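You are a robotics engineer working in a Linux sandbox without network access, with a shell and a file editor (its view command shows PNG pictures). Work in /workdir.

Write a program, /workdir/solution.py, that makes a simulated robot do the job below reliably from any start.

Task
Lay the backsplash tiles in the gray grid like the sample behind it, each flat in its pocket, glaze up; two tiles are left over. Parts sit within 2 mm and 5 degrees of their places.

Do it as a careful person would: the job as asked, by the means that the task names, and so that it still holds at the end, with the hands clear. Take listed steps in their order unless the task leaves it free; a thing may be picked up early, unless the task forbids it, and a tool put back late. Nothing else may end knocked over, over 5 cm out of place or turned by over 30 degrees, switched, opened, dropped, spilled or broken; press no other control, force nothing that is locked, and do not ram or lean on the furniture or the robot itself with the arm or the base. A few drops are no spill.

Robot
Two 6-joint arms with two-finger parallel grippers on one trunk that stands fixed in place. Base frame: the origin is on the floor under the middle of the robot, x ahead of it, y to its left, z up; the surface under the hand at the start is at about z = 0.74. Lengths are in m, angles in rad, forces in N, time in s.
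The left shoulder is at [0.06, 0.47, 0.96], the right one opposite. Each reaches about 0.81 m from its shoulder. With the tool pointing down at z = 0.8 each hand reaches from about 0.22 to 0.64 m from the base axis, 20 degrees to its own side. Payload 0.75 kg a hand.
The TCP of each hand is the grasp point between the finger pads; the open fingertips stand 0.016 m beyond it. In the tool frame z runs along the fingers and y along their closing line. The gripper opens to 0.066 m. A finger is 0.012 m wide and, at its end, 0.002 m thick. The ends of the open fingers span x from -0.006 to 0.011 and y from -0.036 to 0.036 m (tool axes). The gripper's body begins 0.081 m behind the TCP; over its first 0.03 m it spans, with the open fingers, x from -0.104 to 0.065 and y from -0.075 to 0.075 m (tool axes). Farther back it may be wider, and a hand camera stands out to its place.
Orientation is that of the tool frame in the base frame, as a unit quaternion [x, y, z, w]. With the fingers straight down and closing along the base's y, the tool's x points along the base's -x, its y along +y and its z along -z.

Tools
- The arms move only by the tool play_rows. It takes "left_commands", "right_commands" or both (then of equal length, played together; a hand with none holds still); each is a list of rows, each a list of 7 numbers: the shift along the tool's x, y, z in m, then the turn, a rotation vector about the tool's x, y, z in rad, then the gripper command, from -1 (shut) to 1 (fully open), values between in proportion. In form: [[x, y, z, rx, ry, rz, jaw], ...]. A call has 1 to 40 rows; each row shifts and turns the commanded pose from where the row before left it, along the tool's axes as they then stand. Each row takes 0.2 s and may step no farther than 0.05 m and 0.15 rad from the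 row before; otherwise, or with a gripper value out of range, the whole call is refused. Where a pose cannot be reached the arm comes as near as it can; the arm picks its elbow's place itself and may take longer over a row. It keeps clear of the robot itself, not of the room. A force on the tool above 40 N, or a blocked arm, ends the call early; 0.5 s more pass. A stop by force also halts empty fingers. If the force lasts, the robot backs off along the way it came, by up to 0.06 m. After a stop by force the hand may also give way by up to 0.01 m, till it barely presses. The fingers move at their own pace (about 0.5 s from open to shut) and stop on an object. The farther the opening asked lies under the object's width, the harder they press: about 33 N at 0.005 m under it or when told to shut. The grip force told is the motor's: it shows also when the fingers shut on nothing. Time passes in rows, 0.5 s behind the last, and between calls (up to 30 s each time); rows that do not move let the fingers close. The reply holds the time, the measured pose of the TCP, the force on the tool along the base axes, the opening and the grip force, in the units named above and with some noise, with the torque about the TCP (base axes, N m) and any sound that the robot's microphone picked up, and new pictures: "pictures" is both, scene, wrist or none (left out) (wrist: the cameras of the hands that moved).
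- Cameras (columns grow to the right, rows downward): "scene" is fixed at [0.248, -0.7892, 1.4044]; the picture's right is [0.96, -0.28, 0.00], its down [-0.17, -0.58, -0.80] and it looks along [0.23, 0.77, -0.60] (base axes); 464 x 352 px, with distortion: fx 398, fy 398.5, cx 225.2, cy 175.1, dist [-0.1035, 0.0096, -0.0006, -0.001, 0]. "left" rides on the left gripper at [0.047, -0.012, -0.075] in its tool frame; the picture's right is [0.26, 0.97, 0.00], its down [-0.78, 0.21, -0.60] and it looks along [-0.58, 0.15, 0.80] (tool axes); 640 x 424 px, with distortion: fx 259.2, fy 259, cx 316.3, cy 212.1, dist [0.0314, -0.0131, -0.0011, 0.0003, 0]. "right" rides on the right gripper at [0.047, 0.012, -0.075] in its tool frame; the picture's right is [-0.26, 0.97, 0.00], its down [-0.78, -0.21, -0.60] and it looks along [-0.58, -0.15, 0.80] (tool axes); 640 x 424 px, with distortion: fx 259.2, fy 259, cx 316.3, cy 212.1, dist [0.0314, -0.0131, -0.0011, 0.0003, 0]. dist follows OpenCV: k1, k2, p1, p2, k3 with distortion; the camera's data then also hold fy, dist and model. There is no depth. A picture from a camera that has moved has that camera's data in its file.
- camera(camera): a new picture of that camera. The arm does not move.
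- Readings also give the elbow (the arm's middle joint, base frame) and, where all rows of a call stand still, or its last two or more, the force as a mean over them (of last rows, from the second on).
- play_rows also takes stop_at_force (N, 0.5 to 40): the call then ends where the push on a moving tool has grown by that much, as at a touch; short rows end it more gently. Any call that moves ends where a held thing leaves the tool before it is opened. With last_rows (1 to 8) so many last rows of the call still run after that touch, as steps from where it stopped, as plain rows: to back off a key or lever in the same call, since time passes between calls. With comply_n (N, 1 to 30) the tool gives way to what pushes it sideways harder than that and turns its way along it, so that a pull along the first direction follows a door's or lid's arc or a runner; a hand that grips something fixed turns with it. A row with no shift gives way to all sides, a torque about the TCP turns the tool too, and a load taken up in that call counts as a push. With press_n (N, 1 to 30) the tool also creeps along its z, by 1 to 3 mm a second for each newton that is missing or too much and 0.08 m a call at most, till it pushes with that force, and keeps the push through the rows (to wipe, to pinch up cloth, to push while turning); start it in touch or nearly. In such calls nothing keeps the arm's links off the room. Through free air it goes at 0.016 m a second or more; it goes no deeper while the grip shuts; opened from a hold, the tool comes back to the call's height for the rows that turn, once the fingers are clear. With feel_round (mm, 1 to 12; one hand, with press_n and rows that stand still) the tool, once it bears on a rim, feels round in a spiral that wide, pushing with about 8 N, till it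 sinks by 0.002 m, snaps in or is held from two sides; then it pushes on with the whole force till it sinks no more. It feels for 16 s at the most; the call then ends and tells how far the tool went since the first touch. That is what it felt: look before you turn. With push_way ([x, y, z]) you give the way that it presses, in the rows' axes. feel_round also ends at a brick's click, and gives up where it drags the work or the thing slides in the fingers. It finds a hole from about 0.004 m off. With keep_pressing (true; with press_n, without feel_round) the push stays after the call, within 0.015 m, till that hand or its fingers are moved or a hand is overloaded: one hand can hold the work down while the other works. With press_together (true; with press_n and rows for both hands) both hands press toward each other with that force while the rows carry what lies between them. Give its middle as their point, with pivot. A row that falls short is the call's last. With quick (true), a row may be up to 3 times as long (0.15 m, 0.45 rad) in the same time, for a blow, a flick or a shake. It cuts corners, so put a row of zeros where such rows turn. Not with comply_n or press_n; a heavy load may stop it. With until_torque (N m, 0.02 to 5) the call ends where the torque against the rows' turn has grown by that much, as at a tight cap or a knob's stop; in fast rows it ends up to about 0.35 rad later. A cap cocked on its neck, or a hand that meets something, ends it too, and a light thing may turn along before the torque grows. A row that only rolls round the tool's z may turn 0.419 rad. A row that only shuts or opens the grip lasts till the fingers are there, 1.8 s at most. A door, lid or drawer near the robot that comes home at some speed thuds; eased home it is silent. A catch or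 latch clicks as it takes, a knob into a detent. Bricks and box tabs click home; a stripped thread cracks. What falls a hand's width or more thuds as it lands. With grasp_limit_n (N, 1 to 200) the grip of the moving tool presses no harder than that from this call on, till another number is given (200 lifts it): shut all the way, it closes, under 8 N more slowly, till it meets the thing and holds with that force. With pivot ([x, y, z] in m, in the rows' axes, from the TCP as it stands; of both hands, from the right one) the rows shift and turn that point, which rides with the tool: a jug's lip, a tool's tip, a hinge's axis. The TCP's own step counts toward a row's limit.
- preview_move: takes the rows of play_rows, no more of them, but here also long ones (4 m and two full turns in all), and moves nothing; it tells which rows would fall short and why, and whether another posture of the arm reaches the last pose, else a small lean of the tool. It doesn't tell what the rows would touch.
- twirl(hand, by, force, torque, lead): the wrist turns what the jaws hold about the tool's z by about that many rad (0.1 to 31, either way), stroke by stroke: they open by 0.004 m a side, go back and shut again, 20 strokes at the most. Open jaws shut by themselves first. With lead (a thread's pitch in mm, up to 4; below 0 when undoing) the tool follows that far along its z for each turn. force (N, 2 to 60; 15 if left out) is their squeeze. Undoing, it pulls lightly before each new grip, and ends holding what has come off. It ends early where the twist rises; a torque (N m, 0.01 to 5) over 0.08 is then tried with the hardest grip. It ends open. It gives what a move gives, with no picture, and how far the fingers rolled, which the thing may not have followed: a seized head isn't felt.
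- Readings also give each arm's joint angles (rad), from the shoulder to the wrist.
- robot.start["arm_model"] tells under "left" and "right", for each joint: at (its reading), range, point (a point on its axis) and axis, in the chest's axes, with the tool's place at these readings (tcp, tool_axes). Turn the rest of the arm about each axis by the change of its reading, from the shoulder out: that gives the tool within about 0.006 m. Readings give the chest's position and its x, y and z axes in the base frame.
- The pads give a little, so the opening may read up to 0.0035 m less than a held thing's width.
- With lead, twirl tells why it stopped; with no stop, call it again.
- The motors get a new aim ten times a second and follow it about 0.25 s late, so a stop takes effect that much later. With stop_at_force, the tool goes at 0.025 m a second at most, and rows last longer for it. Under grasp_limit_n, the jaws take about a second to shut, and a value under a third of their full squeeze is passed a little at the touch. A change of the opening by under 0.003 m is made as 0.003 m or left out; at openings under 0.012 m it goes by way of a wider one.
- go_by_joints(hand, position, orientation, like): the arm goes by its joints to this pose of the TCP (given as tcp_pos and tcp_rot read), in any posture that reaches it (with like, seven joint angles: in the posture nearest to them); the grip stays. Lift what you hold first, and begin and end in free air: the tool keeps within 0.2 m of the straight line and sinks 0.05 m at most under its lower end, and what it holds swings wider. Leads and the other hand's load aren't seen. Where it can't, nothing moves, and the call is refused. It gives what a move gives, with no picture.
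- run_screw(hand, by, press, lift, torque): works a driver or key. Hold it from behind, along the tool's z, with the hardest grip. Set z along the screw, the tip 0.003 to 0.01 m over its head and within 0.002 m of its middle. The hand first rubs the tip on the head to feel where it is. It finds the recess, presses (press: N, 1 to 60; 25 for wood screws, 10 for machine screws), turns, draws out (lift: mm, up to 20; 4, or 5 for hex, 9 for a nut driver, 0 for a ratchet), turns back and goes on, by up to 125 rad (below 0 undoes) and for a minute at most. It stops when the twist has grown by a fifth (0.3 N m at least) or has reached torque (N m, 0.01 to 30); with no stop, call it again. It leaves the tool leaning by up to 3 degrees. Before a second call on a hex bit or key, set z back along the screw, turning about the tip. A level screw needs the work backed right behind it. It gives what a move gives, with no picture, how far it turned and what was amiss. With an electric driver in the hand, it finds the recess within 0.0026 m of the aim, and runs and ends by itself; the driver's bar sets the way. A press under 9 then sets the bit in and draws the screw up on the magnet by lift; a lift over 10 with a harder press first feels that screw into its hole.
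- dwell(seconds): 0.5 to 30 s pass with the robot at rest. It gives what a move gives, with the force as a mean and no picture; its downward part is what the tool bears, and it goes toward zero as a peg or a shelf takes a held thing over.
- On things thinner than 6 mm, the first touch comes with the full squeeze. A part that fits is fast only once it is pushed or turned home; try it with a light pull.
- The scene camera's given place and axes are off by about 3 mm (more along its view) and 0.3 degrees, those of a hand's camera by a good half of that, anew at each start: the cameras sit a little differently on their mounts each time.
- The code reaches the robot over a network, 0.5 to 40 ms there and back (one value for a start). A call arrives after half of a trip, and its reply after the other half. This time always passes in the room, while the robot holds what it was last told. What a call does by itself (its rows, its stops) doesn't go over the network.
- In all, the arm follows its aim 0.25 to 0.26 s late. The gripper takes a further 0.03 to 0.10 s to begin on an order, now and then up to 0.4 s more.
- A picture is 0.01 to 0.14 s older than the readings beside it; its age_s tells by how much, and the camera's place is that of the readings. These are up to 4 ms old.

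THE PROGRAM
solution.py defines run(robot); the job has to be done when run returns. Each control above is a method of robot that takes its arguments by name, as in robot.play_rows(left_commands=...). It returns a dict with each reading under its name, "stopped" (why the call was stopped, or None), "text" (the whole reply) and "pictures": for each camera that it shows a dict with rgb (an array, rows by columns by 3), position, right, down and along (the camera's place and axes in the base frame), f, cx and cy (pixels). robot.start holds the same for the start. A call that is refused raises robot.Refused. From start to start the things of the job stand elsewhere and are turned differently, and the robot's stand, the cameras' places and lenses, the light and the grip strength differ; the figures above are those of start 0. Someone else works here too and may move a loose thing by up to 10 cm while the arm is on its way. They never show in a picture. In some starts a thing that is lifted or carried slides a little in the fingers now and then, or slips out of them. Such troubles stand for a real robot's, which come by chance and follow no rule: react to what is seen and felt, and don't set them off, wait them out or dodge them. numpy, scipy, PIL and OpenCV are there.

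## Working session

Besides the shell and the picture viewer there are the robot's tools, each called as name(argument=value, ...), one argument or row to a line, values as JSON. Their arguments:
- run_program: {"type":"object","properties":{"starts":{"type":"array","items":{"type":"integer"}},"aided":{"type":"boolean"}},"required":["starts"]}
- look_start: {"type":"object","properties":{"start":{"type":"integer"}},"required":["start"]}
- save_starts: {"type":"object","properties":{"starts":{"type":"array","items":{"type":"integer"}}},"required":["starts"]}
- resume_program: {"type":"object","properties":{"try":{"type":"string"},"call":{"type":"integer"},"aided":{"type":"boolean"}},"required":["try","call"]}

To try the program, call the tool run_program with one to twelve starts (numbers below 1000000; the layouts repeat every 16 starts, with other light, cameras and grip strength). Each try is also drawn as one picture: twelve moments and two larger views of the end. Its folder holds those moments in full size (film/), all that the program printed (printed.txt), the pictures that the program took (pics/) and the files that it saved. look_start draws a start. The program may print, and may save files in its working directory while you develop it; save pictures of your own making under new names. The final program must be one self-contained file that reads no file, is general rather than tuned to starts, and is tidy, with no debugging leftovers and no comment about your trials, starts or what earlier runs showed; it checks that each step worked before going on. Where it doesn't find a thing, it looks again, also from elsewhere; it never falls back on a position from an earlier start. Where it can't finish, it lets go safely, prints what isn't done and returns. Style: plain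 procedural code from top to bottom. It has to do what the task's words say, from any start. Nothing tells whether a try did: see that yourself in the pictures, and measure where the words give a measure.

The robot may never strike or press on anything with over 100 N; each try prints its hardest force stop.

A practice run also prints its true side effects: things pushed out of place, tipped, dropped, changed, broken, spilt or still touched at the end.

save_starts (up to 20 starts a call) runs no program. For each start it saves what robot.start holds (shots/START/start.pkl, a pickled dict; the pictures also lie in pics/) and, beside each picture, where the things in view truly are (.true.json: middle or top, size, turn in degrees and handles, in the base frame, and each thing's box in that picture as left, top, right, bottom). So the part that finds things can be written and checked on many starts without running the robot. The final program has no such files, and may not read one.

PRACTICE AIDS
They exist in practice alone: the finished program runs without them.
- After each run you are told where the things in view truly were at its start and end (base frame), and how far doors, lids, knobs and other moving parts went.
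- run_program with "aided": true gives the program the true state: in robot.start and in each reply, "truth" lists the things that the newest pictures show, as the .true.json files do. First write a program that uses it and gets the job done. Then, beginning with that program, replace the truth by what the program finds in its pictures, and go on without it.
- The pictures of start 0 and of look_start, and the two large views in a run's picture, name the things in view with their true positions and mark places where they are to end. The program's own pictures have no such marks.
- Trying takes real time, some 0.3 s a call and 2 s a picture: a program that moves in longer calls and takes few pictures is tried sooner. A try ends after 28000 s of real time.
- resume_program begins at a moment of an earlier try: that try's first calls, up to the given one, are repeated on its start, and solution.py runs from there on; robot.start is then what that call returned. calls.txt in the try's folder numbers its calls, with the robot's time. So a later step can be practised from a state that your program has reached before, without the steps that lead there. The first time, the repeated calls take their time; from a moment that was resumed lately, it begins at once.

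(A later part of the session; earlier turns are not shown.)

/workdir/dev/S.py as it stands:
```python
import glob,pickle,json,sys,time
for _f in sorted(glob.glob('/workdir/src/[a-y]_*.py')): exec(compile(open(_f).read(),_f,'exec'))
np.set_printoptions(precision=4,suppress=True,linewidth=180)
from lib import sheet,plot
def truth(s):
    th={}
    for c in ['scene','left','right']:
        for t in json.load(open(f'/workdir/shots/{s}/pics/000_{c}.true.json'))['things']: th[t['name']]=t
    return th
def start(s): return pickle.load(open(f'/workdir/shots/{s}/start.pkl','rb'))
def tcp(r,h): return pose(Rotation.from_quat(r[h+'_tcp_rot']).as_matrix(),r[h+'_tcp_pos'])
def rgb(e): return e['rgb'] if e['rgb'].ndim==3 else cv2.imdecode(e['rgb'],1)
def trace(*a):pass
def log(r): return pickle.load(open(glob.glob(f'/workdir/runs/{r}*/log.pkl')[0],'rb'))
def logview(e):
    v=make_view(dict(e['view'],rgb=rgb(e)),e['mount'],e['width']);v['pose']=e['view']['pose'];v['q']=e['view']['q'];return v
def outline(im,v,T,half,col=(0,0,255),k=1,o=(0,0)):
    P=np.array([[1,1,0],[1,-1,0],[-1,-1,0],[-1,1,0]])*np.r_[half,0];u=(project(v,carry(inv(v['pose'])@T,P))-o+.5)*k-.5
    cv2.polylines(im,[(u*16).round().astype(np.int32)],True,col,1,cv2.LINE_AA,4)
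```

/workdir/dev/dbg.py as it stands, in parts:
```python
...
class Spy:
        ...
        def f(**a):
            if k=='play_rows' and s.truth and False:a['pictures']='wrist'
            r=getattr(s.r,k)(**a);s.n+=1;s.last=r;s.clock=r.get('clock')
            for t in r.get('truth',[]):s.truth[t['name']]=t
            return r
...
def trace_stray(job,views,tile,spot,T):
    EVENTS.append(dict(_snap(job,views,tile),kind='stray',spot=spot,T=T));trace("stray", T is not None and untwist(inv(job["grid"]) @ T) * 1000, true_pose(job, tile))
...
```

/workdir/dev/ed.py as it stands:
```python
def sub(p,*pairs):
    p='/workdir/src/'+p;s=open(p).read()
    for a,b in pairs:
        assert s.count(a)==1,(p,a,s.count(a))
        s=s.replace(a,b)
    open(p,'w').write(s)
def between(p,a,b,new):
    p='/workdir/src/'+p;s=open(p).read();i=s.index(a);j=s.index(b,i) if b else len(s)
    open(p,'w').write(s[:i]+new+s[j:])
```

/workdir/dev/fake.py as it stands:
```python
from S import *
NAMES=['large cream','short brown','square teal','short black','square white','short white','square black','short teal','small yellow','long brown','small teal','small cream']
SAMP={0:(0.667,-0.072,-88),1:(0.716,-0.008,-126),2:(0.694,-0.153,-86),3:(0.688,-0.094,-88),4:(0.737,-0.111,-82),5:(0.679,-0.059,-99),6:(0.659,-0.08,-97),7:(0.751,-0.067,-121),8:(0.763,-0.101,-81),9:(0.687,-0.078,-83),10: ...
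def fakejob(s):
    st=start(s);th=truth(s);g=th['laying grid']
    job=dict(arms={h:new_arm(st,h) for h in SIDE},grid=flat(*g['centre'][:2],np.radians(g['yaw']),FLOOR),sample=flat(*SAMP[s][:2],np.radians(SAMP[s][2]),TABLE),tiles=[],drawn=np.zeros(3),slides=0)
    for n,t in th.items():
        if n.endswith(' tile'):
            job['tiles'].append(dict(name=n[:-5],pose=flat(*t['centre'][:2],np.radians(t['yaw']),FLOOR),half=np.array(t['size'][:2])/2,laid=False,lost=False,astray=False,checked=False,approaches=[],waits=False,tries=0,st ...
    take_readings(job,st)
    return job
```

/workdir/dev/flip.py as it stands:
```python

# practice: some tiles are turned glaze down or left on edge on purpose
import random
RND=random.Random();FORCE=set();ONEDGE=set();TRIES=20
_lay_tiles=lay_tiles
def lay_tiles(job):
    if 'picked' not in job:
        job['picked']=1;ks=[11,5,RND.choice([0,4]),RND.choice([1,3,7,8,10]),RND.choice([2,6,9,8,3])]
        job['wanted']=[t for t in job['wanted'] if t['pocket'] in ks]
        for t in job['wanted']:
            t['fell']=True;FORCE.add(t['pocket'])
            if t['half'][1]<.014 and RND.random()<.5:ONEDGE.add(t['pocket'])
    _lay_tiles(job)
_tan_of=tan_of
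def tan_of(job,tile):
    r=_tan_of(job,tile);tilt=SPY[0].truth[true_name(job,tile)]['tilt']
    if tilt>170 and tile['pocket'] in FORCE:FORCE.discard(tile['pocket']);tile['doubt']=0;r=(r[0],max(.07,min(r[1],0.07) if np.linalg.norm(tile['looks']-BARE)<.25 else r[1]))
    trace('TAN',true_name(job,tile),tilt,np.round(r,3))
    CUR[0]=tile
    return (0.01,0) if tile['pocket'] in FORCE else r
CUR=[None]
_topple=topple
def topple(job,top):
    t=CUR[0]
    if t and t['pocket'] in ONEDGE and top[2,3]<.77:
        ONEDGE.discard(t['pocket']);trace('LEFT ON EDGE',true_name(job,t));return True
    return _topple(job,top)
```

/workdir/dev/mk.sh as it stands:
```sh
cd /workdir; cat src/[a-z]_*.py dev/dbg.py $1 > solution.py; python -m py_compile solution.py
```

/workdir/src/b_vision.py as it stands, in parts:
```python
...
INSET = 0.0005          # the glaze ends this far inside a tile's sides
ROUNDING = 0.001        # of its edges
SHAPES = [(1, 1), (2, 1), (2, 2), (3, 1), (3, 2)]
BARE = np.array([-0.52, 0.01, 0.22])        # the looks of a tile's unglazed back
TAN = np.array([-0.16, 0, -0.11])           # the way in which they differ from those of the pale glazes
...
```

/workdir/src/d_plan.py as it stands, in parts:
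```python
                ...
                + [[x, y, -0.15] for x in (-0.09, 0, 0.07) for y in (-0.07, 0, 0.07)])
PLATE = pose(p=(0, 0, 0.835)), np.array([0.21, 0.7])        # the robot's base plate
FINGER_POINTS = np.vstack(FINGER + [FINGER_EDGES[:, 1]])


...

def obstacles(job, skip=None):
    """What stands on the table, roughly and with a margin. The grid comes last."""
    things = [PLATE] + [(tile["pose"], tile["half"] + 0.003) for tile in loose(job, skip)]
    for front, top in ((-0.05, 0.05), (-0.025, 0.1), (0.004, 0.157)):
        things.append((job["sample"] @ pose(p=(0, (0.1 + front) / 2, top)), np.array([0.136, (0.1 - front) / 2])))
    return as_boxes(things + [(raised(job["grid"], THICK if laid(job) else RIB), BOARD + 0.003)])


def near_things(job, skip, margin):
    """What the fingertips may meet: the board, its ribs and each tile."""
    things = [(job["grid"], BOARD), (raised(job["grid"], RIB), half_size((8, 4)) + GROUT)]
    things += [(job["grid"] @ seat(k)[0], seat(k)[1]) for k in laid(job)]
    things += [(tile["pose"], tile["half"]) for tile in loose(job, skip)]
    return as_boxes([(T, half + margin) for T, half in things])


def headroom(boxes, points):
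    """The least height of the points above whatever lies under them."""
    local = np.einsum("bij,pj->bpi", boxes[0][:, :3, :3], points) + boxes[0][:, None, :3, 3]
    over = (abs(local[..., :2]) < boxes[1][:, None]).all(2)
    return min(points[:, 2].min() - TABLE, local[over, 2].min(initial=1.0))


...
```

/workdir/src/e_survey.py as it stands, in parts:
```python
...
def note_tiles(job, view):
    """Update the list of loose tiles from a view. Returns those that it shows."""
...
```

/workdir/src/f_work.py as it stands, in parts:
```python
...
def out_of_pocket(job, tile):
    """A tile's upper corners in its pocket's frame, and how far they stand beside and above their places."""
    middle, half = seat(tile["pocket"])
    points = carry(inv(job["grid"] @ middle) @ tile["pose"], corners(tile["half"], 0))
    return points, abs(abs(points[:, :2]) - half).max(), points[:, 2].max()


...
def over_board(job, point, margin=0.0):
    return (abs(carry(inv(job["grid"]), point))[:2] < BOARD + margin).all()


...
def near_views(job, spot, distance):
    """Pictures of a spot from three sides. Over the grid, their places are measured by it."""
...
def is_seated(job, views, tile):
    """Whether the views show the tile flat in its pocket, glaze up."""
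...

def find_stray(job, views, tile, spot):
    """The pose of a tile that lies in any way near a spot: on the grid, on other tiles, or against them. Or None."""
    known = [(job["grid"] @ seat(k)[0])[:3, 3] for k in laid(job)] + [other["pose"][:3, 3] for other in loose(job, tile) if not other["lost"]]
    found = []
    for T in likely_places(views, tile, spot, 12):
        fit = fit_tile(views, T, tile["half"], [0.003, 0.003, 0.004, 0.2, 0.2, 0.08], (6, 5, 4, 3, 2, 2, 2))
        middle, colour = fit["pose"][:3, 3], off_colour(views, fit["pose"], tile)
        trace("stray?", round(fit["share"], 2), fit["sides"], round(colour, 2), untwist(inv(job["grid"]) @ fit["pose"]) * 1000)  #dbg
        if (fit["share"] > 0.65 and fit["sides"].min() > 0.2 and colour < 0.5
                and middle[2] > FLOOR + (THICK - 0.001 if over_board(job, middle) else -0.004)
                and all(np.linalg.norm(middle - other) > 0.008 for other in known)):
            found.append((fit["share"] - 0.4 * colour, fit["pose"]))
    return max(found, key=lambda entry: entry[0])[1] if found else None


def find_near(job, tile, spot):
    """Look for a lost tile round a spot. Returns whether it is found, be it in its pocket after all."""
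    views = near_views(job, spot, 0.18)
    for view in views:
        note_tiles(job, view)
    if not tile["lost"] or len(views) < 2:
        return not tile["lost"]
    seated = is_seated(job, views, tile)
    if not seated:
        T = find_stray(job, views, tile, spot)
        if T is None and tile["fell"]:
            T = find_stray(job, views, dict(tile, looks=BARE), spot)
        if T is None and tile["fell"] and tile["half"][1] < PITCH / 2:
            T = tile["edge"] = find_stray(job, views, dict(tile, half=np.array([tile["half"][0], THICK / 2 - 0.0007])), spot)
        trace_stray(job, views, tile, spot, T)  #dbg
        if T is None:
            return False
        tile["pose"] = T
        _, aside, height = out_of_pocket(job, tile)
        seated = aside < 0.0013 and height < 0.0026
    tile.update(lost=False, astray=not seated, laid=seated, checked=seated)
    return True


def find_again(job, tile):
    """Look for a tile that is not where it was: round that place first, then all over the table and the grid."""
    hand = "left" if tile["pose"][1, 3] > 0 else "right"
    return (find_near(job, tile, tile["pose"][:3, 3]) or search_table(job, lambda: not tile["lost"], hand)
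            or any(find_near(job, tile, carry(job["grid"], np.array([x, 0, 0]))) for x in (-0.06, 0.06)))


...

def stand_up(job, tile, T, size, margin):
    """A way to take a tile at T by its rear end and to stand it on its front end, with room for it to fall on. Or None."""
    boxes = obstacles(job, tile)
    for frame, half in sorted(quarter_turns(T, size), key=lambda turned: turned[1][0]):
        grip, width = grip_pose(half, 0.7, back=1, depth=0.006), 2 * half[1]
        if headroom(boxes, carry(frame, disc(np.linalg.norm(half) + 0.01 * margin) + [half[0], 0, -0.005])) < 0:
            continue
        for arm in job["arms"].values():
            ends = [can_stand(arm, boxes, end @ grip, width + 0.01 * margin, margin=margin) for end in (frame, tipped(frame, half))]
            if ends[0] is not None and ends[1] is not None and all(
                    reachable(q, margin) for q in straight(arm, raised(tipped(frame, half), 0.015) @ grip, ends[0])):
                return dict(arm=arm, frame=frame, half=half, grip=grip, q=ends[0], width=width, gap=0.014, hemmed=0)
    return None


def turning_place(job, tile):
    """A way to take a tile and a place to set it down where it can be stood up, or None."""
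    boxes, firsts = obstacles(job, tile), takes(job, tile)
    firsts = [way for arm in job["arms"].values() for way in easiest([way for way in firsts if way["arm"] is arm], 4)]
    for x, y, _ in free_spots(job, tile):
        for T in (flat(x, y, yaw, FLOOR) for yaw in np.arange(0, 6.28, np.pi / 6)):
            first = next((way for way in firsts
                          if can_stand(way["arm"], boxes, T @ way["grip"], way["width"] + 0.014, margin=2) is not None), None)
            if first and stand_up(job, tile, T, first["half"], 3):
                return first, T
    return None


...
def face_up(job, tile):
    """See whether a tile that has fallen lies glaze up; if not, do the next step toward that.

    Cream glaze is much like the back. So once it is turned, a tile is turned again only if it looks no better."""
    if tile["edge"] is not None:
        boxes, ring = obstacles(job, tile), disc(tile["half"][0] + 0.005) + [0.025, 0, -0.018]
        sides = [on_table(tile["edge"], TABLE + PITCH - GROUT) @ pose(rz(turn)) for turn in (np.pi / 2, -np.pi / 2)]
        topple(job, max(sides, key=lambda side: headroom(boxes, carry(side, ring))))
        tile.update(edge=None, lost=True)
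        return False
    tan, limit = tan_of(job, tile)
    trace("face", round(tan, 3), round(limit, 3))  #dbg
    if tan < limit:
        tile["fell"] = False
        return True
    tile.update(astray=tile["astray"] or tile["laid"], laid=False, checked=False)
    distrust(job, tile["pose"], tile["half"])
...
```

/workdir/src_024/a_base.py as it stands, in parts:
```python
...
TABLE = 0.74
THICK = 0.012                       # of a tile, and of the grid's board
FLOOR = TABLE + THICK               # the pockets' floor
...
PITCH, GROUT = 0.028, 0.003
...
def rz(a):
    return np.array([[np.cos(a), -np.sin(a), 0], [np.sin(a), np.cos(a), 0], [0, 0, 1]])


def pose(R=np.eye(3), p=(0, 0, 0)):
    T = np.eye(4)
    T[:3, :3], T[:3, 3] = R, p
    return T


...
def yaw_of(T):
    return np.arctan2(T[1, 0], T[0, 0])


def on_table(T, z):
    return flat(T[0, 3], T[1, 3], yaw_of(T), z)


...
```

```bash
cd /workdir/dev; cat > t43.py <<'E'
from S import *
TR=[]
def trace(*a):TR.append(a)
seen=set()
for d in sorted(glob.glob('/workdir/runs/026*')):
    r=d.split('/')[-1]
    L=log(r);E=[e for e in pickle.load(open(f'{d}/events.pkl','rb')) if e['kind']=='stray']
    for e in E:
        t=e['truth'][e['name']]
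        if np.linalg.norm(np.array(t['centre'][:2])-e['spot'][:2])>.1:continue
        key=(r,e['name'],tuple(np.round(t['centre'],3)))
        if key in seen:continue
        seen.add(key)
        views=[]
        for i,P in e['views']:
            v=logview(L[i]);v['pose']=P;views.append(v)
        tiles=e['tiles'];tile=[x for x in tiles if x['pocket']==e['pocket']][0]
        job=dict(grid=e['G'],tiles=tiles,arms={})
        print(r,e['n'],e['name'],t.get('tilt'),np.round(t['centre'],3),t['yaw'],tile['looks'])
        for w in (0.0053,0.0045,0.004):
            TR.clear();t0=time.time()
            T=find_stray(job,views,dict(tile,half=np.array([tile['half'][0],w])),e['spot'])
            print('   ',w,None if T is None else (np.round(T[:3,3],3),round(np.degrees(yaw_of(T)))),round(time.time()-t0,1),sorted([(x[1],x[3]) for x in TR])[::-1][:3])
E
python t43.py
```

```text
026_start100 154 small teal tile 90 [ 0.377 -0.121  0.752] 87.0 [0.1128 0.3965 0.0957]
    0.0053 (array([ 0.38 , -0.125,  0.764]), 30) 4.3 []
    0.0045 (array([ 0.38 , -0.125,  0.763]), 30) 4.1 []
    0.004 (array([ 0.38 , -0.125,  0.763]), 30) 2.7 []
026_start100 708 small cream tile 90 [0.376 0.181 0.752] 57.0 [-0.3742  0.0109  0.2858]
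    0.0053 None 2.6 []
    0.0045 (array([0.38 , 0.181, 0.763]), -1) 2.6 []
    0.004 (array([0.379, 0.181, 0.763]), 179) 2.6 []
026_start100 1297 short white tile 90 [ 0.52  -0.455  0.752] -31.0 [-0.3038 -0.0358  0.2889]
    0.0053 (array([ 0.494, -0.334,  0.766]), -173) 2.7 []
    0.0045 (array([ 0.522, -0.456,  0.764]), 149) 2.6 []
    0.004 (array([ 0.494, -0.335,  0.766]), 6) 2.7 []
026_start104 110 short teal tile 90 [0.496 0.242 0.752] -2.0 [0.2341 0.48   0.0474]
    0.0053 (array([0.501, 0.24 , 0.767]), 177) 4.7 []
    0.0045 (array([0.501, 0.239, 0.766]), -3) 4.7 []
    0.004 (array([0.501, 0.239, 0.766]), 178) 4.7 []
026_start104 358 small cream tile 90 [0.403 0.248 0.752] -59.0 [-0.3587 -0.0611  0.1739]
    0.0053 (array([0.408, 0.245, 0.764]), 121) 4.7 []
    0.0045 (array([0.409, 0.245, 0.765]), 122) 4.6 []
    0.004 (array([0.409, 0.245, 0.764]), 122) 4.7 []
026_start104 579 short white tile 90 [ 0.493 -0.402  0.752] -18.0 [-0.2716 -0.0343  0.243 ]
    0.0053 None 4.5 []
    0.0045 (array([ 0.494, -0.404,  0.765]), 162) 4.5 []
    0.004 None 4.5 []
026_start104 954 short white tile 0 [ 0.478 -0.446  0.746] 1.0 [-0.2716 -0.0343  0.243 ]
    0.0053 None 4.3 []
    0.0045 None 4.1 []
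    0.004 None 4.2 []
026_start108 319 small cream tile 90 [0.377 0.304 0.752] 50.0 [-0.4175  0.0489  0.2998]
    0.0053 (array([0.377, 0.306, 0.764]), 151) 4.4 []
    0.0045 (array([0.378, 0.307, 0.766]), 150) 4.5 []
    0.004 (array([0.378, 0.307, 0.767]), 150) 4.4 []
026_start108 443 short white tile 90 [ 0.418 -0.327  0.752] 12.0 [-0.3593  0.0012  0.2921]
    0.0053 (array([ 0.418, -0.326,  0.766]), 12) 4.5 []
    0.0045 (array([ 0.418, -0.326,  0.765]), 12) 4.3 []
    0.004 (array([ 0.418, -0.326,  0.765]), 12) 4.4 []
026_start111 396 small cream tile 0 [0.501 0.336 0.746] 86.0 [-0.3479  0.068   0.2773]
    0.0053 None 4.4 []
    0.0045 (array([0.501, 0.333, 0.766]), -4) 4.5 []
    0.004 (array([0.5  , 0.333, 0.766]), 175) 4.5 []
026_start111 822 short white tile 0 [ 0.356 -0.34   0.746] -131.0 [-0.2617 -0.0104  0.2508]
    0.0053 (array([ 0.379, -0.302,  0.763]), 30) 4.4 []
    0.0045 (array([ 0.38 , -0.303,  0.765]), 30) 4.7 []
    0.004 (array([ 0.38 , -0.303,  0.765]), 29) 4.8 []
```

```bash
cd /workdir/dev; cat > t44.py <<'E'
from S import *
import os
for s in sorted(map(int,os.listdir('/workdir/shots')))[:17]:
    th=truth(s)
    print(s,[(k,np.round(t.get('centre',t.get('top')),3).tolist(),t.get('size'),t.get('yaw')) for k,t in th.items() if not k.endswith('tile') and k not in('laying grid',) and 'sample' not in k])
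    ys=[t['centre'][1] for k,t in th.items() if k.endswith('tile')];print('    ',min(ys),max(ys))
E
python t44.py
```

```text
0 []
     -0.363 0.266
1 []
     -0.249 0.393
2 []
     -0.388 0.305
3 []
     -0.414 0.244
4 []
     -0.455 0.18
5 []
     -0.36 0.361
6 []
     -0.385 0.283
7 []
     -0.331 0.341
8 []
     -0.403 0.281
9 []
     -0.389 0.292
10 []
     -0.365 0.309
11 []
     -0.338 0.347
12 []
     -0.326 0.328
13 []
     -0.263 0.401
14 []
     -0.327 0.297
15 []
     -0.34 0.336
```

```bash
cd /workdir; ls runs/026_start100; grep -rl "scrap" runs/02[456]*/*.txt | head; python - <<'E'
import json
j=json.load(open('/workdir/shots/0/pics/000_scene.true.json'))
print([t['name'] for t in j['things']])
E
python - <<'E'
import sys;sys.path.insert(0,'/workdir/dev')
from S import *
for d in sorted(glob.glob('/workdir/runs/02[456]*')):
    L=pickle.load(open(d+'/log.pkl','rb'));o={}
    for e in L:
        for k,t in e['truth'].items():
            if not k.endswith('tile') and k!='laying grid':o.setdefault(k,t)
    print(d[14:],{k:(t.get('centre'),t.get('size'),t.get('yaw')) for k,t in o.items()})
E
```

```text
calls.pkl
calls.txt
events.pkl
film
film.png
log.pkl
pics
printed.txt
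solution.py
trace.txt
['laying grid', 'large cream tile', 'short brown tile', 'square teal tile', 'short black tile', 'square white tile', 'short white tile', 'square black tile', 'short teal tile', 'small yellow tile', 'long brown tile', 'small teal tile', 'small cream tile', 'mosaic sample']
024_start43 {'mosaic sample': ([0.712, -0.031, 0.817], [0.248, 0.127, 0.154], -110.0), 'scrap tray': ([0.47, -0.46, 0.751], [0.11, 0.085, 0.022], -90.0), 'tap handle': ([0.473, -0.61, 0.876], [0.027, 0.027, 0.068], -90.0), 'faucet bonnet': ([0.473, -0.61, 0.817], [0.03, 0.03, 0.026], -90.0), 'brass ferrule': ([0.473, -0.61, 0.836], [0.021, 0.021, 0.012], -90.0), 'faucet leaflet': ([0.768, -0.61, 0.873], [0.42, 0.193, 0.265], -90.0)}
024_start45 {'mosaic sample': ([0.718, 0.009, 0.817], [0.248, 0.127, 0.154], -95.0), 'scrap tray': ([0.47, -0.41, 0.751], [0.11, 0.085, 0.022], -90.0), 'faucet leaflet': ([0.768, -0.56, 0.873], [0.42, 0.193, 0.265], -90.0), 'tap handle': ([0.473, -0.56, 0.876], [0.027, 0.027, 0.068], -90.0)}
024_start47 {'mosaic sample': ([0.73, -0.066, 0.817], [0.248, 0.127, 0.154], -68.0), 'scrap tray': ([0.47, -0.46, 0.751], [0.11, 0.085, 0.022], -90.0), 'tap handle': ([0.473, -0.61, 0.876], [0.027, 0.027, 0.068], -90.0), 'faucet bonnet': ([0.473, -0.61, 0.817], [0.03, 0.03, 0.026], -90.0), 'brass ferrule': ([0.473, -0.61, 0.836], [0.021, 0.021, 0.012], -90.0)}
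024_start48 {'mosaic sample': ([0.692, -0.07, 0.817], [0.248, 0.127, 0.154], -87.0), 'scrap tray': ([0.52, -0.51, 0.751], [0.11, 0.085, 0.022], -90.0), 'faucet leaflet': ([0.819, -0.66, 0.873], [0.42, 0.193, 0.265], -90.0)}
024_start49 {'mosaic sample': ([0.738, -0.029, 0.817], [0.248, 0.127, 0.154], -125.0), 'scrap tray': ([0.47, -0.41, 0.751], [0.11, 0.085, 0.022], -90.0), 'faucet leaflet': ([0.769, -0.56, 0.873], [0.42, 0.193, 0.265], -90.0), 'tap handle': ([0.473, -0.56, 0.876], [0.027, 0.027, 0.068], -90.0)}
024_start50 {'mosaic sample': ([0.719, -0.149, 0.817], [0.248, 0.127, 0.154], -85.0), 'scrap tray': ([0.47, -0.51, 0.751], [0.11, 0.085, 0.022], -90.0), 'faucet leaflet': ([0.769, -0.66, 0.873], [0.42, 0.193, 0.265], -90.0), 'faucet bonnet': ([0.473, -0.66, 0.817], [0.03, 0.03, 0.026], -90.0)}
024_start51 {'mosaic sample': ([0.715, -0.093, 0.817], [0.248, 0.127, 0.154], -88.0), 'scrap tray': ([0.47, -0.56, 0.751], [0.11, 0.085, 0.022], -90.0), 'faucet leaflet': ([0.768, -0.71, 0.873], [0.42, 0.193, 0.265], -90.0)}
024_start52 {'mosaic sample': ([0.762, -0.107, 0.817], [0.248, 0.127, 0.154], -80.0), 'scrap tray': ([0.57, -0.56, 0.751], [0.11, 0.085, 0.022], -90.0), 'tap handle': ([0.573, -0.71, 0.876], [0.027, 0.027, 0.068], -90.0), 'faucet bonnet': ([0.573, -0.71, 0.817], [0.03, 0.03, 0.026], -90.0), 'faucet leaflet': ([0.868, -0.71, 0.873], [0.42, 0.193, 0.265], -90.0)}
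024_start53 {'mosaic sample': ([0.704, -0.066, 0.817], [0.248, 0.127, 0.154], -98.0), 'scrap tray': ([0.47, -0.46, 0.751], [0.11, 0.085, 0.022], -90.0), 'tap handle': ([0.473, -0.61, 0.876], [0.027, 0.027, 0.068], -90.0), 'brass ferrule': ([0.473, -0.61, 0.836], [0.021, 0.021, 0.012], -90.0), 'faucet bonnet': ([0.473, -0.61, 0.817], [0.03, 0.03, 0.026], -90.0), 'faucet leaflet': ([0.768, -0.61, 0.873], [0.42, 0.193, 0.265], -90.0)}
024_start54 {'mosaic sample': ([0.685, -0.082, 0.817], [0.248, 0.127, 0.154], -95.0), 'scrap tray': ([0.47, -0.51, 0.751], [0.11, 0.085, 0.022], -90.0), 'tap handle': ([0.473, -0.66, 0.876], [0.027, 0.027, 0.068], -90.0), 'faucet bonnet': ([0.473, -0.66, 0.817], [0.03, 0.03, 0.026], -90.0), 'faucet leaflet': ([0.768, -0.66, 0.873], [0.42, 0.193, 0.265], -90.0)}
024_start55 {'mosaic sample': ([0.772, -0.085, 0.817], [0.248, 0.127, 0.154], -121.0), 'scrap tray': ([0.52, -0.46, 0.751], [0.11, 0.085, 0.022], -90.0), 'tap handle': ([0.523, -0.61, 0.876], [0.027, 0.027, 0.068], -90.0), 'faucet bonnet': ([0.523, -0.61, 0.817], [0.03, 0.03, 0.026], -90.0)}
024_start56 {'scrap tray': ([0.52, -0.51, 0.751], [0.11, 0.085, 0.022], -90.0), 'mosaic sample': ([0.788, -0.095, 0.817], [0.248, 0.127, 0.154], -80.0), 'tap handle': ([0.523, -0.66, 0.876], [0.027, 0.027, 0.068], -90.0), 'brass ferrule': ([0.523, -0.66, 0.836], [0.021, 0.021, 0.012], -90.0), 'faucet bonnet': ([0.523, -0.66, 0.817], [0.03, 0.03, 0.026], -90.0)}
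025_start52 {'mosaic sample': ([0.762, -0.107, 0.817], [0.248, 0.127, 0.154], -80.0), 'scrap tray': ([0.57, -0.56, 0.751], [0.11, 0.085, 0.022], -90.0), 'tap handle': ([0.573, -0.71, 0.876], [0.027, 0.027, 0.068], -90.0), 'faucet bonnet': ([0.573, -0.71, 0.817], [0.03, 0.03, 0.026], -90.0)}
025_start64 {'mosaic sample': ([0.692, -0.07, 0.817], [0.248, 0.127, 0.154], -87.0), 'scrap tray': ([0.52, -0.51, 0.751], [0.11, 0.085, 0.022], -90.0), 'faucet leaflet': ([0.818, -0.66, 0.873], [0.42, 0.193, 0.265], -90.0), 'faucet bonnet': ([0.523, -0.66, 0.817], [0.03, 0.03, 0.026], -90.0)}
025_start68 {'mosaic sample': ([0.762, -0.107, 0.817], [0.248, 0.127, 0.154], -80.0), 'scrap tray': ([0.57, -0.56, 0.751], [0.11, 0.085, 0.022], -90.0), 'faucet leaflet': ([0.868, -0.71, 0.873], [0.42, 0.193, 0.265], -90.0)}
025_start71 {'mosaic sample': ([0.772, -0.085, 0.817], [0.248, 0.127, 0.154], -121.0), 'scrap tray': ([0.52, -0.46, 0.751], [0.11, 0.085, 0.022], -90.0), 'tap handle': ([0.523, -0.61, 0.876], [0.027, 0.027, 0.068], -90.0), 'faucet bonnet': ([0.523, -0.61, 0.817], [0.03, 0.03, 0.026], -90.0)}
025_start74 {'mosaic sample': ([0.751, -0.037, 0.817], [0.248, 0.127, 0.154], -81.0), 'scrap tray': ([0.52, -0.51, 0.751], [0.11, 0.085, 0.022], -90.0), 'faucet leaflet': ([0.818, -0.66, 0.873], [0.42, 0.193, 0.265], -90.0), 'faucet bonnet': ([0.523, -0.66, 0.817], [0.03, 0.03, 0.026], -90.0)}
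025_start78 {'scrap tray': ([0.57, -0.46, 0.751], [0.11, 0.085, 0.022], -90.0), 'mosaic sample': ([0.81, -0.017, 0.817], [0.248, 0.127, 0.154], -64.0), 'faucet leaflet': ([0.868, -0.61, 0.873], [0.42, 0.193, 0.265], -90.0), 'faucet bonnet': ([0.573, -0.61, 0.817], [0.03, 0.03, 0.026], -90.0)}
025_start90 {'mosaic sample': ([0.751, -0.037, 0.817], [0.248, 0.127, 0.154], -81.0), 'scrap tray': ([0.52, -0.51, 0.751], [0.11, 0.085, 0.022], -90.0), 'tap handle': ([0.523, -0.66, 0.876], [0.027, 0.027, 0.068], -90.0), 'brass ferrule': ([0.523, -0.66, 0.836], [0.021, 0.021, 0.012], -90.0), 'faucet bonnet': ([0.523, -0.66, 0.817], [0.03, 0.03, 0.026], -90.0), 'faucet leaflet': ([0.818, -0.66, 0.873], [0.42, 0.193, 0.265], -90.0)}
025_start94 {'scrap tray': ([0.57, -0.46, 0.751], [0.11, 0.085, 0.022], -90.0), 'mosaic sample': ([0.81, -0.017, 0.817], [0.248, 0.127, 0.154], -64.0), 'faucet leaflet': ([0.868, -0.61, 0.873], [0.42, 0.193, 0.265], -90.0), 'faucet bonnet': ([0.573, -0.61, 0.817], [0.03, 0.03, 0.026], -90.0)}
026_start100 {'mosaic sample': ([0.762, -0.107, 0.817], [0.248, 0.127, 0.154], -80.0), 'scrap tray': ([0.57, -0.56, 0.751], [0.11, 0.085, 0.022], -90.0), 'tap handle': ([0.573, -0.71, 0.876], [0.027, 0.027, 0.068], -90.0), 'faucet bonnet': ([0.573, -0.71, 0.817], [0.03, 0.03, 0.026], -90.0), 'faucet leaflet': ([0.868, -0.71, 0.873], [0.42, 0.193, 0.265], -90.0), 'brass ferrule': ([0.573, -0.71, 0.836], [0.021, 0.021, 0.012], -90.0), 'peg block': ([0.62, -0.9, 0.751], [0.05, 0.17, 0.023], -90.0)}
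026_start104 {'mosaic sample': ([0.788, -0.094, 0.817], [0.248, 0.127, 0.154], -80.0), 'scrap tray': ([0.52, -0.51, 0.751], [0.11, 0.085, 0.022], -90.0), 'tap handle': ([0.523, -0.66, 0.876], [0.027, 0.027, 0.068], -90.0), 'brass ferrule': ([0.523, -0.66, 0.836], [0.021, 0.021, 0.012], -90.0), 'faucet bonnet': ([0.523, -0.66, 0.817], [0.03, 0.03, 0.026], -90.0)}
026_start108 {'mosaic sample': ([0.748, -0.115, 0.817], [0.248, 0.127, 0.154], -104.0), 'scrap tray': ([0.52, -0.46, 0.751], [0.11, 0.085, 0.022], -90.0), 'tap handle': ([0.523, -0.61, 0.876], [0.027, 0.027, 0.068], -90.0), 'faucet bonnet': ([0.523, -0.61, 0.817], [0.03, 0.03, 0.026], -90.0), 'brass ferrule': ([0.523, -0.61, 0.836], [0.021, 0.021, 0.012], -90.0)}
026_start111 {'mosaic sample': ([0.73, -0.066, 0.817], [0.248, 0.127, 0.154], -68.0), 'scrap tray': ([0.47, -0.46, 0.751], [0.11, 0.085, 0.022], -90.0), 'tap handle': ([0.473, -0.61, 0.876], [0.027, 0.027, 0.068], -90.0), 'brass ferrule': ([0.473, -0.61, 0.836], [0.021, 0.021, 0.012], -90.0), 'faucet bonnet': ([0.473, -0.61, 0.817], [0.03, 0.03, 0.026], -90.0)}
```

View /workdir/start0/pics/000_scene.png

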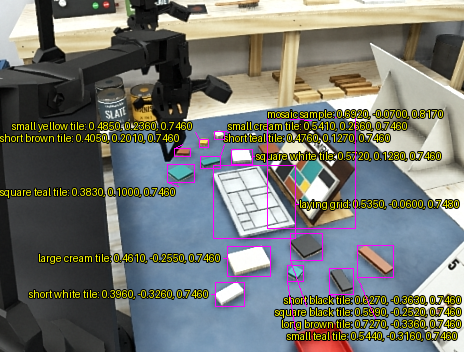

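```bash
cd /workdir; cp -r src src_026; cd dev; cat > e1.py <<'E'
from ed import *
sub('d_plan.py',
('''PLATE = pose(p=(0, 0, 0.835)), np.array([0.21, 0.7])        # the robot's base plate
''','''PLATE = pose(p=(0, 0, 0.835)), np.array([0.21, 0.7])        # the robot's base plate
OUTSKIRTS = [(pose(p=(0.5, 0.65 * side, TABLE + 0.03)), np.array([0.5, 0.3])) for side in (-1, 1)]      # where other work may lie
'''),
('''def obstacles(job, skip=None):
    """What stands on the table, roughly and with a margin. The grid comes last."""
    things = [PLATE] + [''','''def obstacles(job, skip=None, more=()):
    """What stands on the table, roughly and with a margin. The grid comes last."""
    things = [PLATE, *more] + ['''))
sub('f_work.py',
('''def find_stray(job, views, tile, spot):
    """The pose of a tile that lies in any way near a spot: on the grid, on other tiles, or against them. Or None."""''',
'''def strays(job, views, tile, spot):
    """Where a tile may lie near a spot, likeliest first: on the table, on the grid, on other tiles, or against them."""'''),
('''    return max(found, key=lambda entry: entry[0])[1] if found else None
''','''    return [T for _, T in sorted(found, key=lambda entry: -entry[0])]


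def on_edge(job, views, tile, spot):
    """The top of a narrow tile that stands on its edge near a spot, or None."""
    for T in strays(job, views, dict(tile, half=np.array([tile["half"][0], GLAZED / 2])), spot):
        top = on_table(T, (FLOOR if over_board(job, T[:3, 3]) else TABLE) + PITCH - GROUT)
        if abs(T[2, 3] - top[2, 3]) < 0.004 and headroom(near_things(job, tile, 0), top[None, :3, 3] - [0, 0, 0.018]) > 0:
            return top
    return None
'''),
('''        T = find_stray(job, views, tile, spot)
        if T is None and tile["fell"]:
            T = find_stray(job, views, dict(tile, looks=BARE), spot)
        if T is None and tile["fell"] and tile["half"][1] < PITCH / 2:
            T = tile["edge"] = find_stray(job, views, dict(tile, half=np.array([tile["half"][0], THICK / 2 - 0.0007])), spot)
''','''        T = next(iter(strays(job, views, tile, spot) or tile["fell"] and strays(job, views, dict(tile, looks=BARE), spot) or []), None)
        if T is None and tile["fell"] and tile["half"][1] < PITCH / 2:
            T = tile["edge"] = on_edge(job, views, tile, spot)
'''),
('''    boxes = obstacles(job, tile)
    for frame, half in sorted(quarter''','''    places, sizes = obstacles(job, tile, OUTSKIRTS)
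    boxes = places, sizes + 0.004 * (margin - 1)
    for frame, half in sorted(quarter'''),
('''[on_table(tile["edge"], TABLE + PITCH - GROUT) @ pose(rz(turn)) for''','''[tile["edge"] @ pose(rz(turn)) for'''))
sub('b_vision.py',('''ROUNDING = 0.001        # of its edges
''','''ROUNDING = 0.001        # of its edges
GLAZED = 0.009          # the glaze reaches this far down its sides
'''))
E
python e1.py; cat t39.py; grep -n "find_stray" *.py ../src/*.py | cut -c1-100
```

```text
from fake import *
for s in range(16):
    job=fakejob(s);out=[];t0=time.time()
    for t in job['tiles']:
        if t['pocket'] in (0,1,4,8,9,5):
            m=turning_place(job,t)
            w=m and stand_up(job,t,m[1],m[0]['half'],1)
            out.append(f"{t['pocket']}:"+('NONE' if not m else f"{m[1][0,3]:.2f},{m[1][1,3]:.2f},{w['arm']['hand'][0]}{np.degrees(yaw_of(w['frame'])):.0f}"))
    print(s,round(time.time()-t0),*out,flush=True)
e1.py:13:('''def find_stray(job, views, tile, spot):
e1.py:29:('''        T = find_stray(job, views, tile, spot)
e1.py:31:            T = find_stray(job, views, dict(tile, looks=BARE), spot)
e1.py:33:            T = tile["edge"] = find_stray(job, views, dict(tile, half=np.array([tile["half"
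t43.py:22:            T=find_stray(job,views,dict(tile,half=np.array([tile['half'][0],w])),e['spot']
```

```bash
cd /workdir/dev; cat > e2.py <<'E'
from ed import *
between('f_work.py','def on_edge(','def find_again(','''def on_edge(job, views, tile, spot):
    """Where the top of a narrow tile may be that stands on its edge near a spot, likeliest first."""
    tops, boxes = [], near_things(job, tile, 0)
    for T in strays(job, views, dict(tile, half=np.array([tile["half"][0], GLAZED / 2])), spot):
        top = on_table(T, (FLOOR if over_board(job, T[:3, 3]) else TABLE) + PITCH - GROUT)
        if abs(T[2, 3] - top[2, 3]) < 0.004 and headroom(boxes, top[None, :3, 3] - [0, 0, 0.018]) > 0:
            tops.append(top)
    return tops


def find_near(job, tile, spot):
    """Look for a lost tile round a spot. Returns whether it is found, be it in its pocket after all."""
    views = near_views(job, spot, 0.18)
    for view in views:
        note_tiles(job, view)
    if not tile["lost"] or len(views) < 2:
        return not tile["lost"]
    seated = is_seated(job, views, tile)
    if not seated:
        places = strays(job, views, tile, spot)
        if not places and tile["fell"]:
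            places = strays(job, views, dict(tile, looks=BARE), spot)
        if not places and tile["fell"] and tile["half"][1] < PITCH / 2:
            places = on_edge(job, views, tile, spot)
            tile["on edge"] = bool(places)
        trace_stray(job, views, tile, spot, places[0] if places else None)  #dbg
        if not places:
            return False
        tile["pose"] = places[0]
        _, aside, height = out_of_pocket(job, tile)
        seated = aside < 0.0013 and height < 0.0026
    tile.update(lost=False, astray=not seated, laid=seated, checked=seated)
    return True


''')
sub('f_work.py',('tile["on edge"] = bool','tile["standing"] = bool'),('if tile["edge"] is not None:','if tile["standing"]:'),('[tile["edge"] @ pose(rz(turn))','[tile["pose"] @ pose(rz(turn))'),('tile.update(edge=None, lost=True)','tile.update(standing=False, lost=True)'))
sub('e_survey.py',('edge=None','standing=False'))
E
python e2.py; timeout 550 python t39.py
```

```text
0 7 0:0.35,-0.09,r120 1:0.38,0.18,l60 4:NONE 5:0.35,-0.15,r90 8:NONE 9:NONE
1 6 0:NONE 1:NONE 4:NONE 5:0.35,-0.15,r120 8:NONE 9:NONE
2 5 0:NONE 1:0.38,0.24,l60 4:0.38,0.24,l60 5:NONE 8:NONE 9:NONE
3 4 0:NONE 1:0.38,0.24,l60 4:NONE 5:NONE 8:0.41,0.18,l-150 9:NONE
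4 5 0:0.35,-0.15,r120 1:0.35,0.09,l-120 4:0.35,0.09,l-120 5:0.35,-0.09,r120 8:0.38,-0.12,r-60 9:0.41,-0.15,r-60
5 6 0:NONE 1:NONE 4:NONE 5:NONE 8:NONE 9:NONE
6 5 0:NONE 1:NONE 4:NONE 5:NONE 8:NONE 9:NONE
7 9 0:0.35,-0.09,r120 1:0.38,0.24,l60 4:NONE 5:0.35,-0.09,r120 8:NONE 9:0.35,-0.09,r120
8 6 0:0.41,-0.15,r-60 1:0.35,0.09,l-120 4:0.35,0.09,l-120 5:0.38,-0.12,r-60 8:NONE 9:NONE
9 7 0:NONE 1:NONE 4:NONE 5:NONE 8:NONE 9:NONE
10 7 0:NONE 1:0.35,0.09,l-120 4:0.35,0.12,l-120 5:NONE 8:0.38,0.18,l60 9:NONE
11 4 0:NONE 1:NONE 4:NONE 5:NONE 8:NONE 9:NONE
12 9 0:NONE 1:0.35,0.15,l-120 4:NONE 5:0.38,-0.15,r120 8:NONE 9:NONE
13 6 0:0.38,-0.18,r150 1:NONE 4:NONE 5:NONE 8:NONE 9:NONE
14 8 0:0.35,-0.09,r120 1:0.35,0.09,l-120 4:0.35,0.15,l-120 5:0.35,-0.15,r120 8:NONE 9:NONE
15 6 0:NONE 1:NONE 4:NONE 5:NONE 8:NONE 9:NONE
```

```bash
cd /workdir/dev; cat > t45.py <<'E'
from fake import *
import re
src=open('/workdir/src/f_work.py').read();f=src[src.index('def stand_up('):src.index('def turning_place(')]
for name,g,few in (('orig',f.replace(', OUTSKIRTS','').replace('0.004 *','0 *'),0),('margin',f.replace(', OUTSKIRTS',''),0),('out',f.replace('0.004 *','0 *'),0),('out.002',f.replace('0.004 *','0.002 *'),0),('both,few',f,1),('orig,few',f.replace(', OUTSKIRTS','').replace('0.004 *','0 *'),1)):
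    import fake;exec(g,fake.__dict__);import S;exec(g,S.__dict__)
    n=0
    for s in range(0,16,2):
        job=fakejob(s)
        al=job['tiles']
        for t in al:
            if t['pocket'] in (0,1,4,8,9):
                job['tiles']=[t]+[o for o in al if o['pocket'] is None] if few else al
                n+=S.turning_place(job,t) is not None
    print(name,n,'of 40',flush=True)
E
timeout 570 python t45.py
```

```text
orig 31 of 40
margin 29 of 40
out 25 of 40
out.002 22 of 40
both,few 33 of 40
orig,few 35 of 40
```

```bash
cd /workdir; sh dev/mk.sh dev/flip.py; python -c "import ast;ast.parse(open('solution.py').read())"
```

```text
(no output)
```

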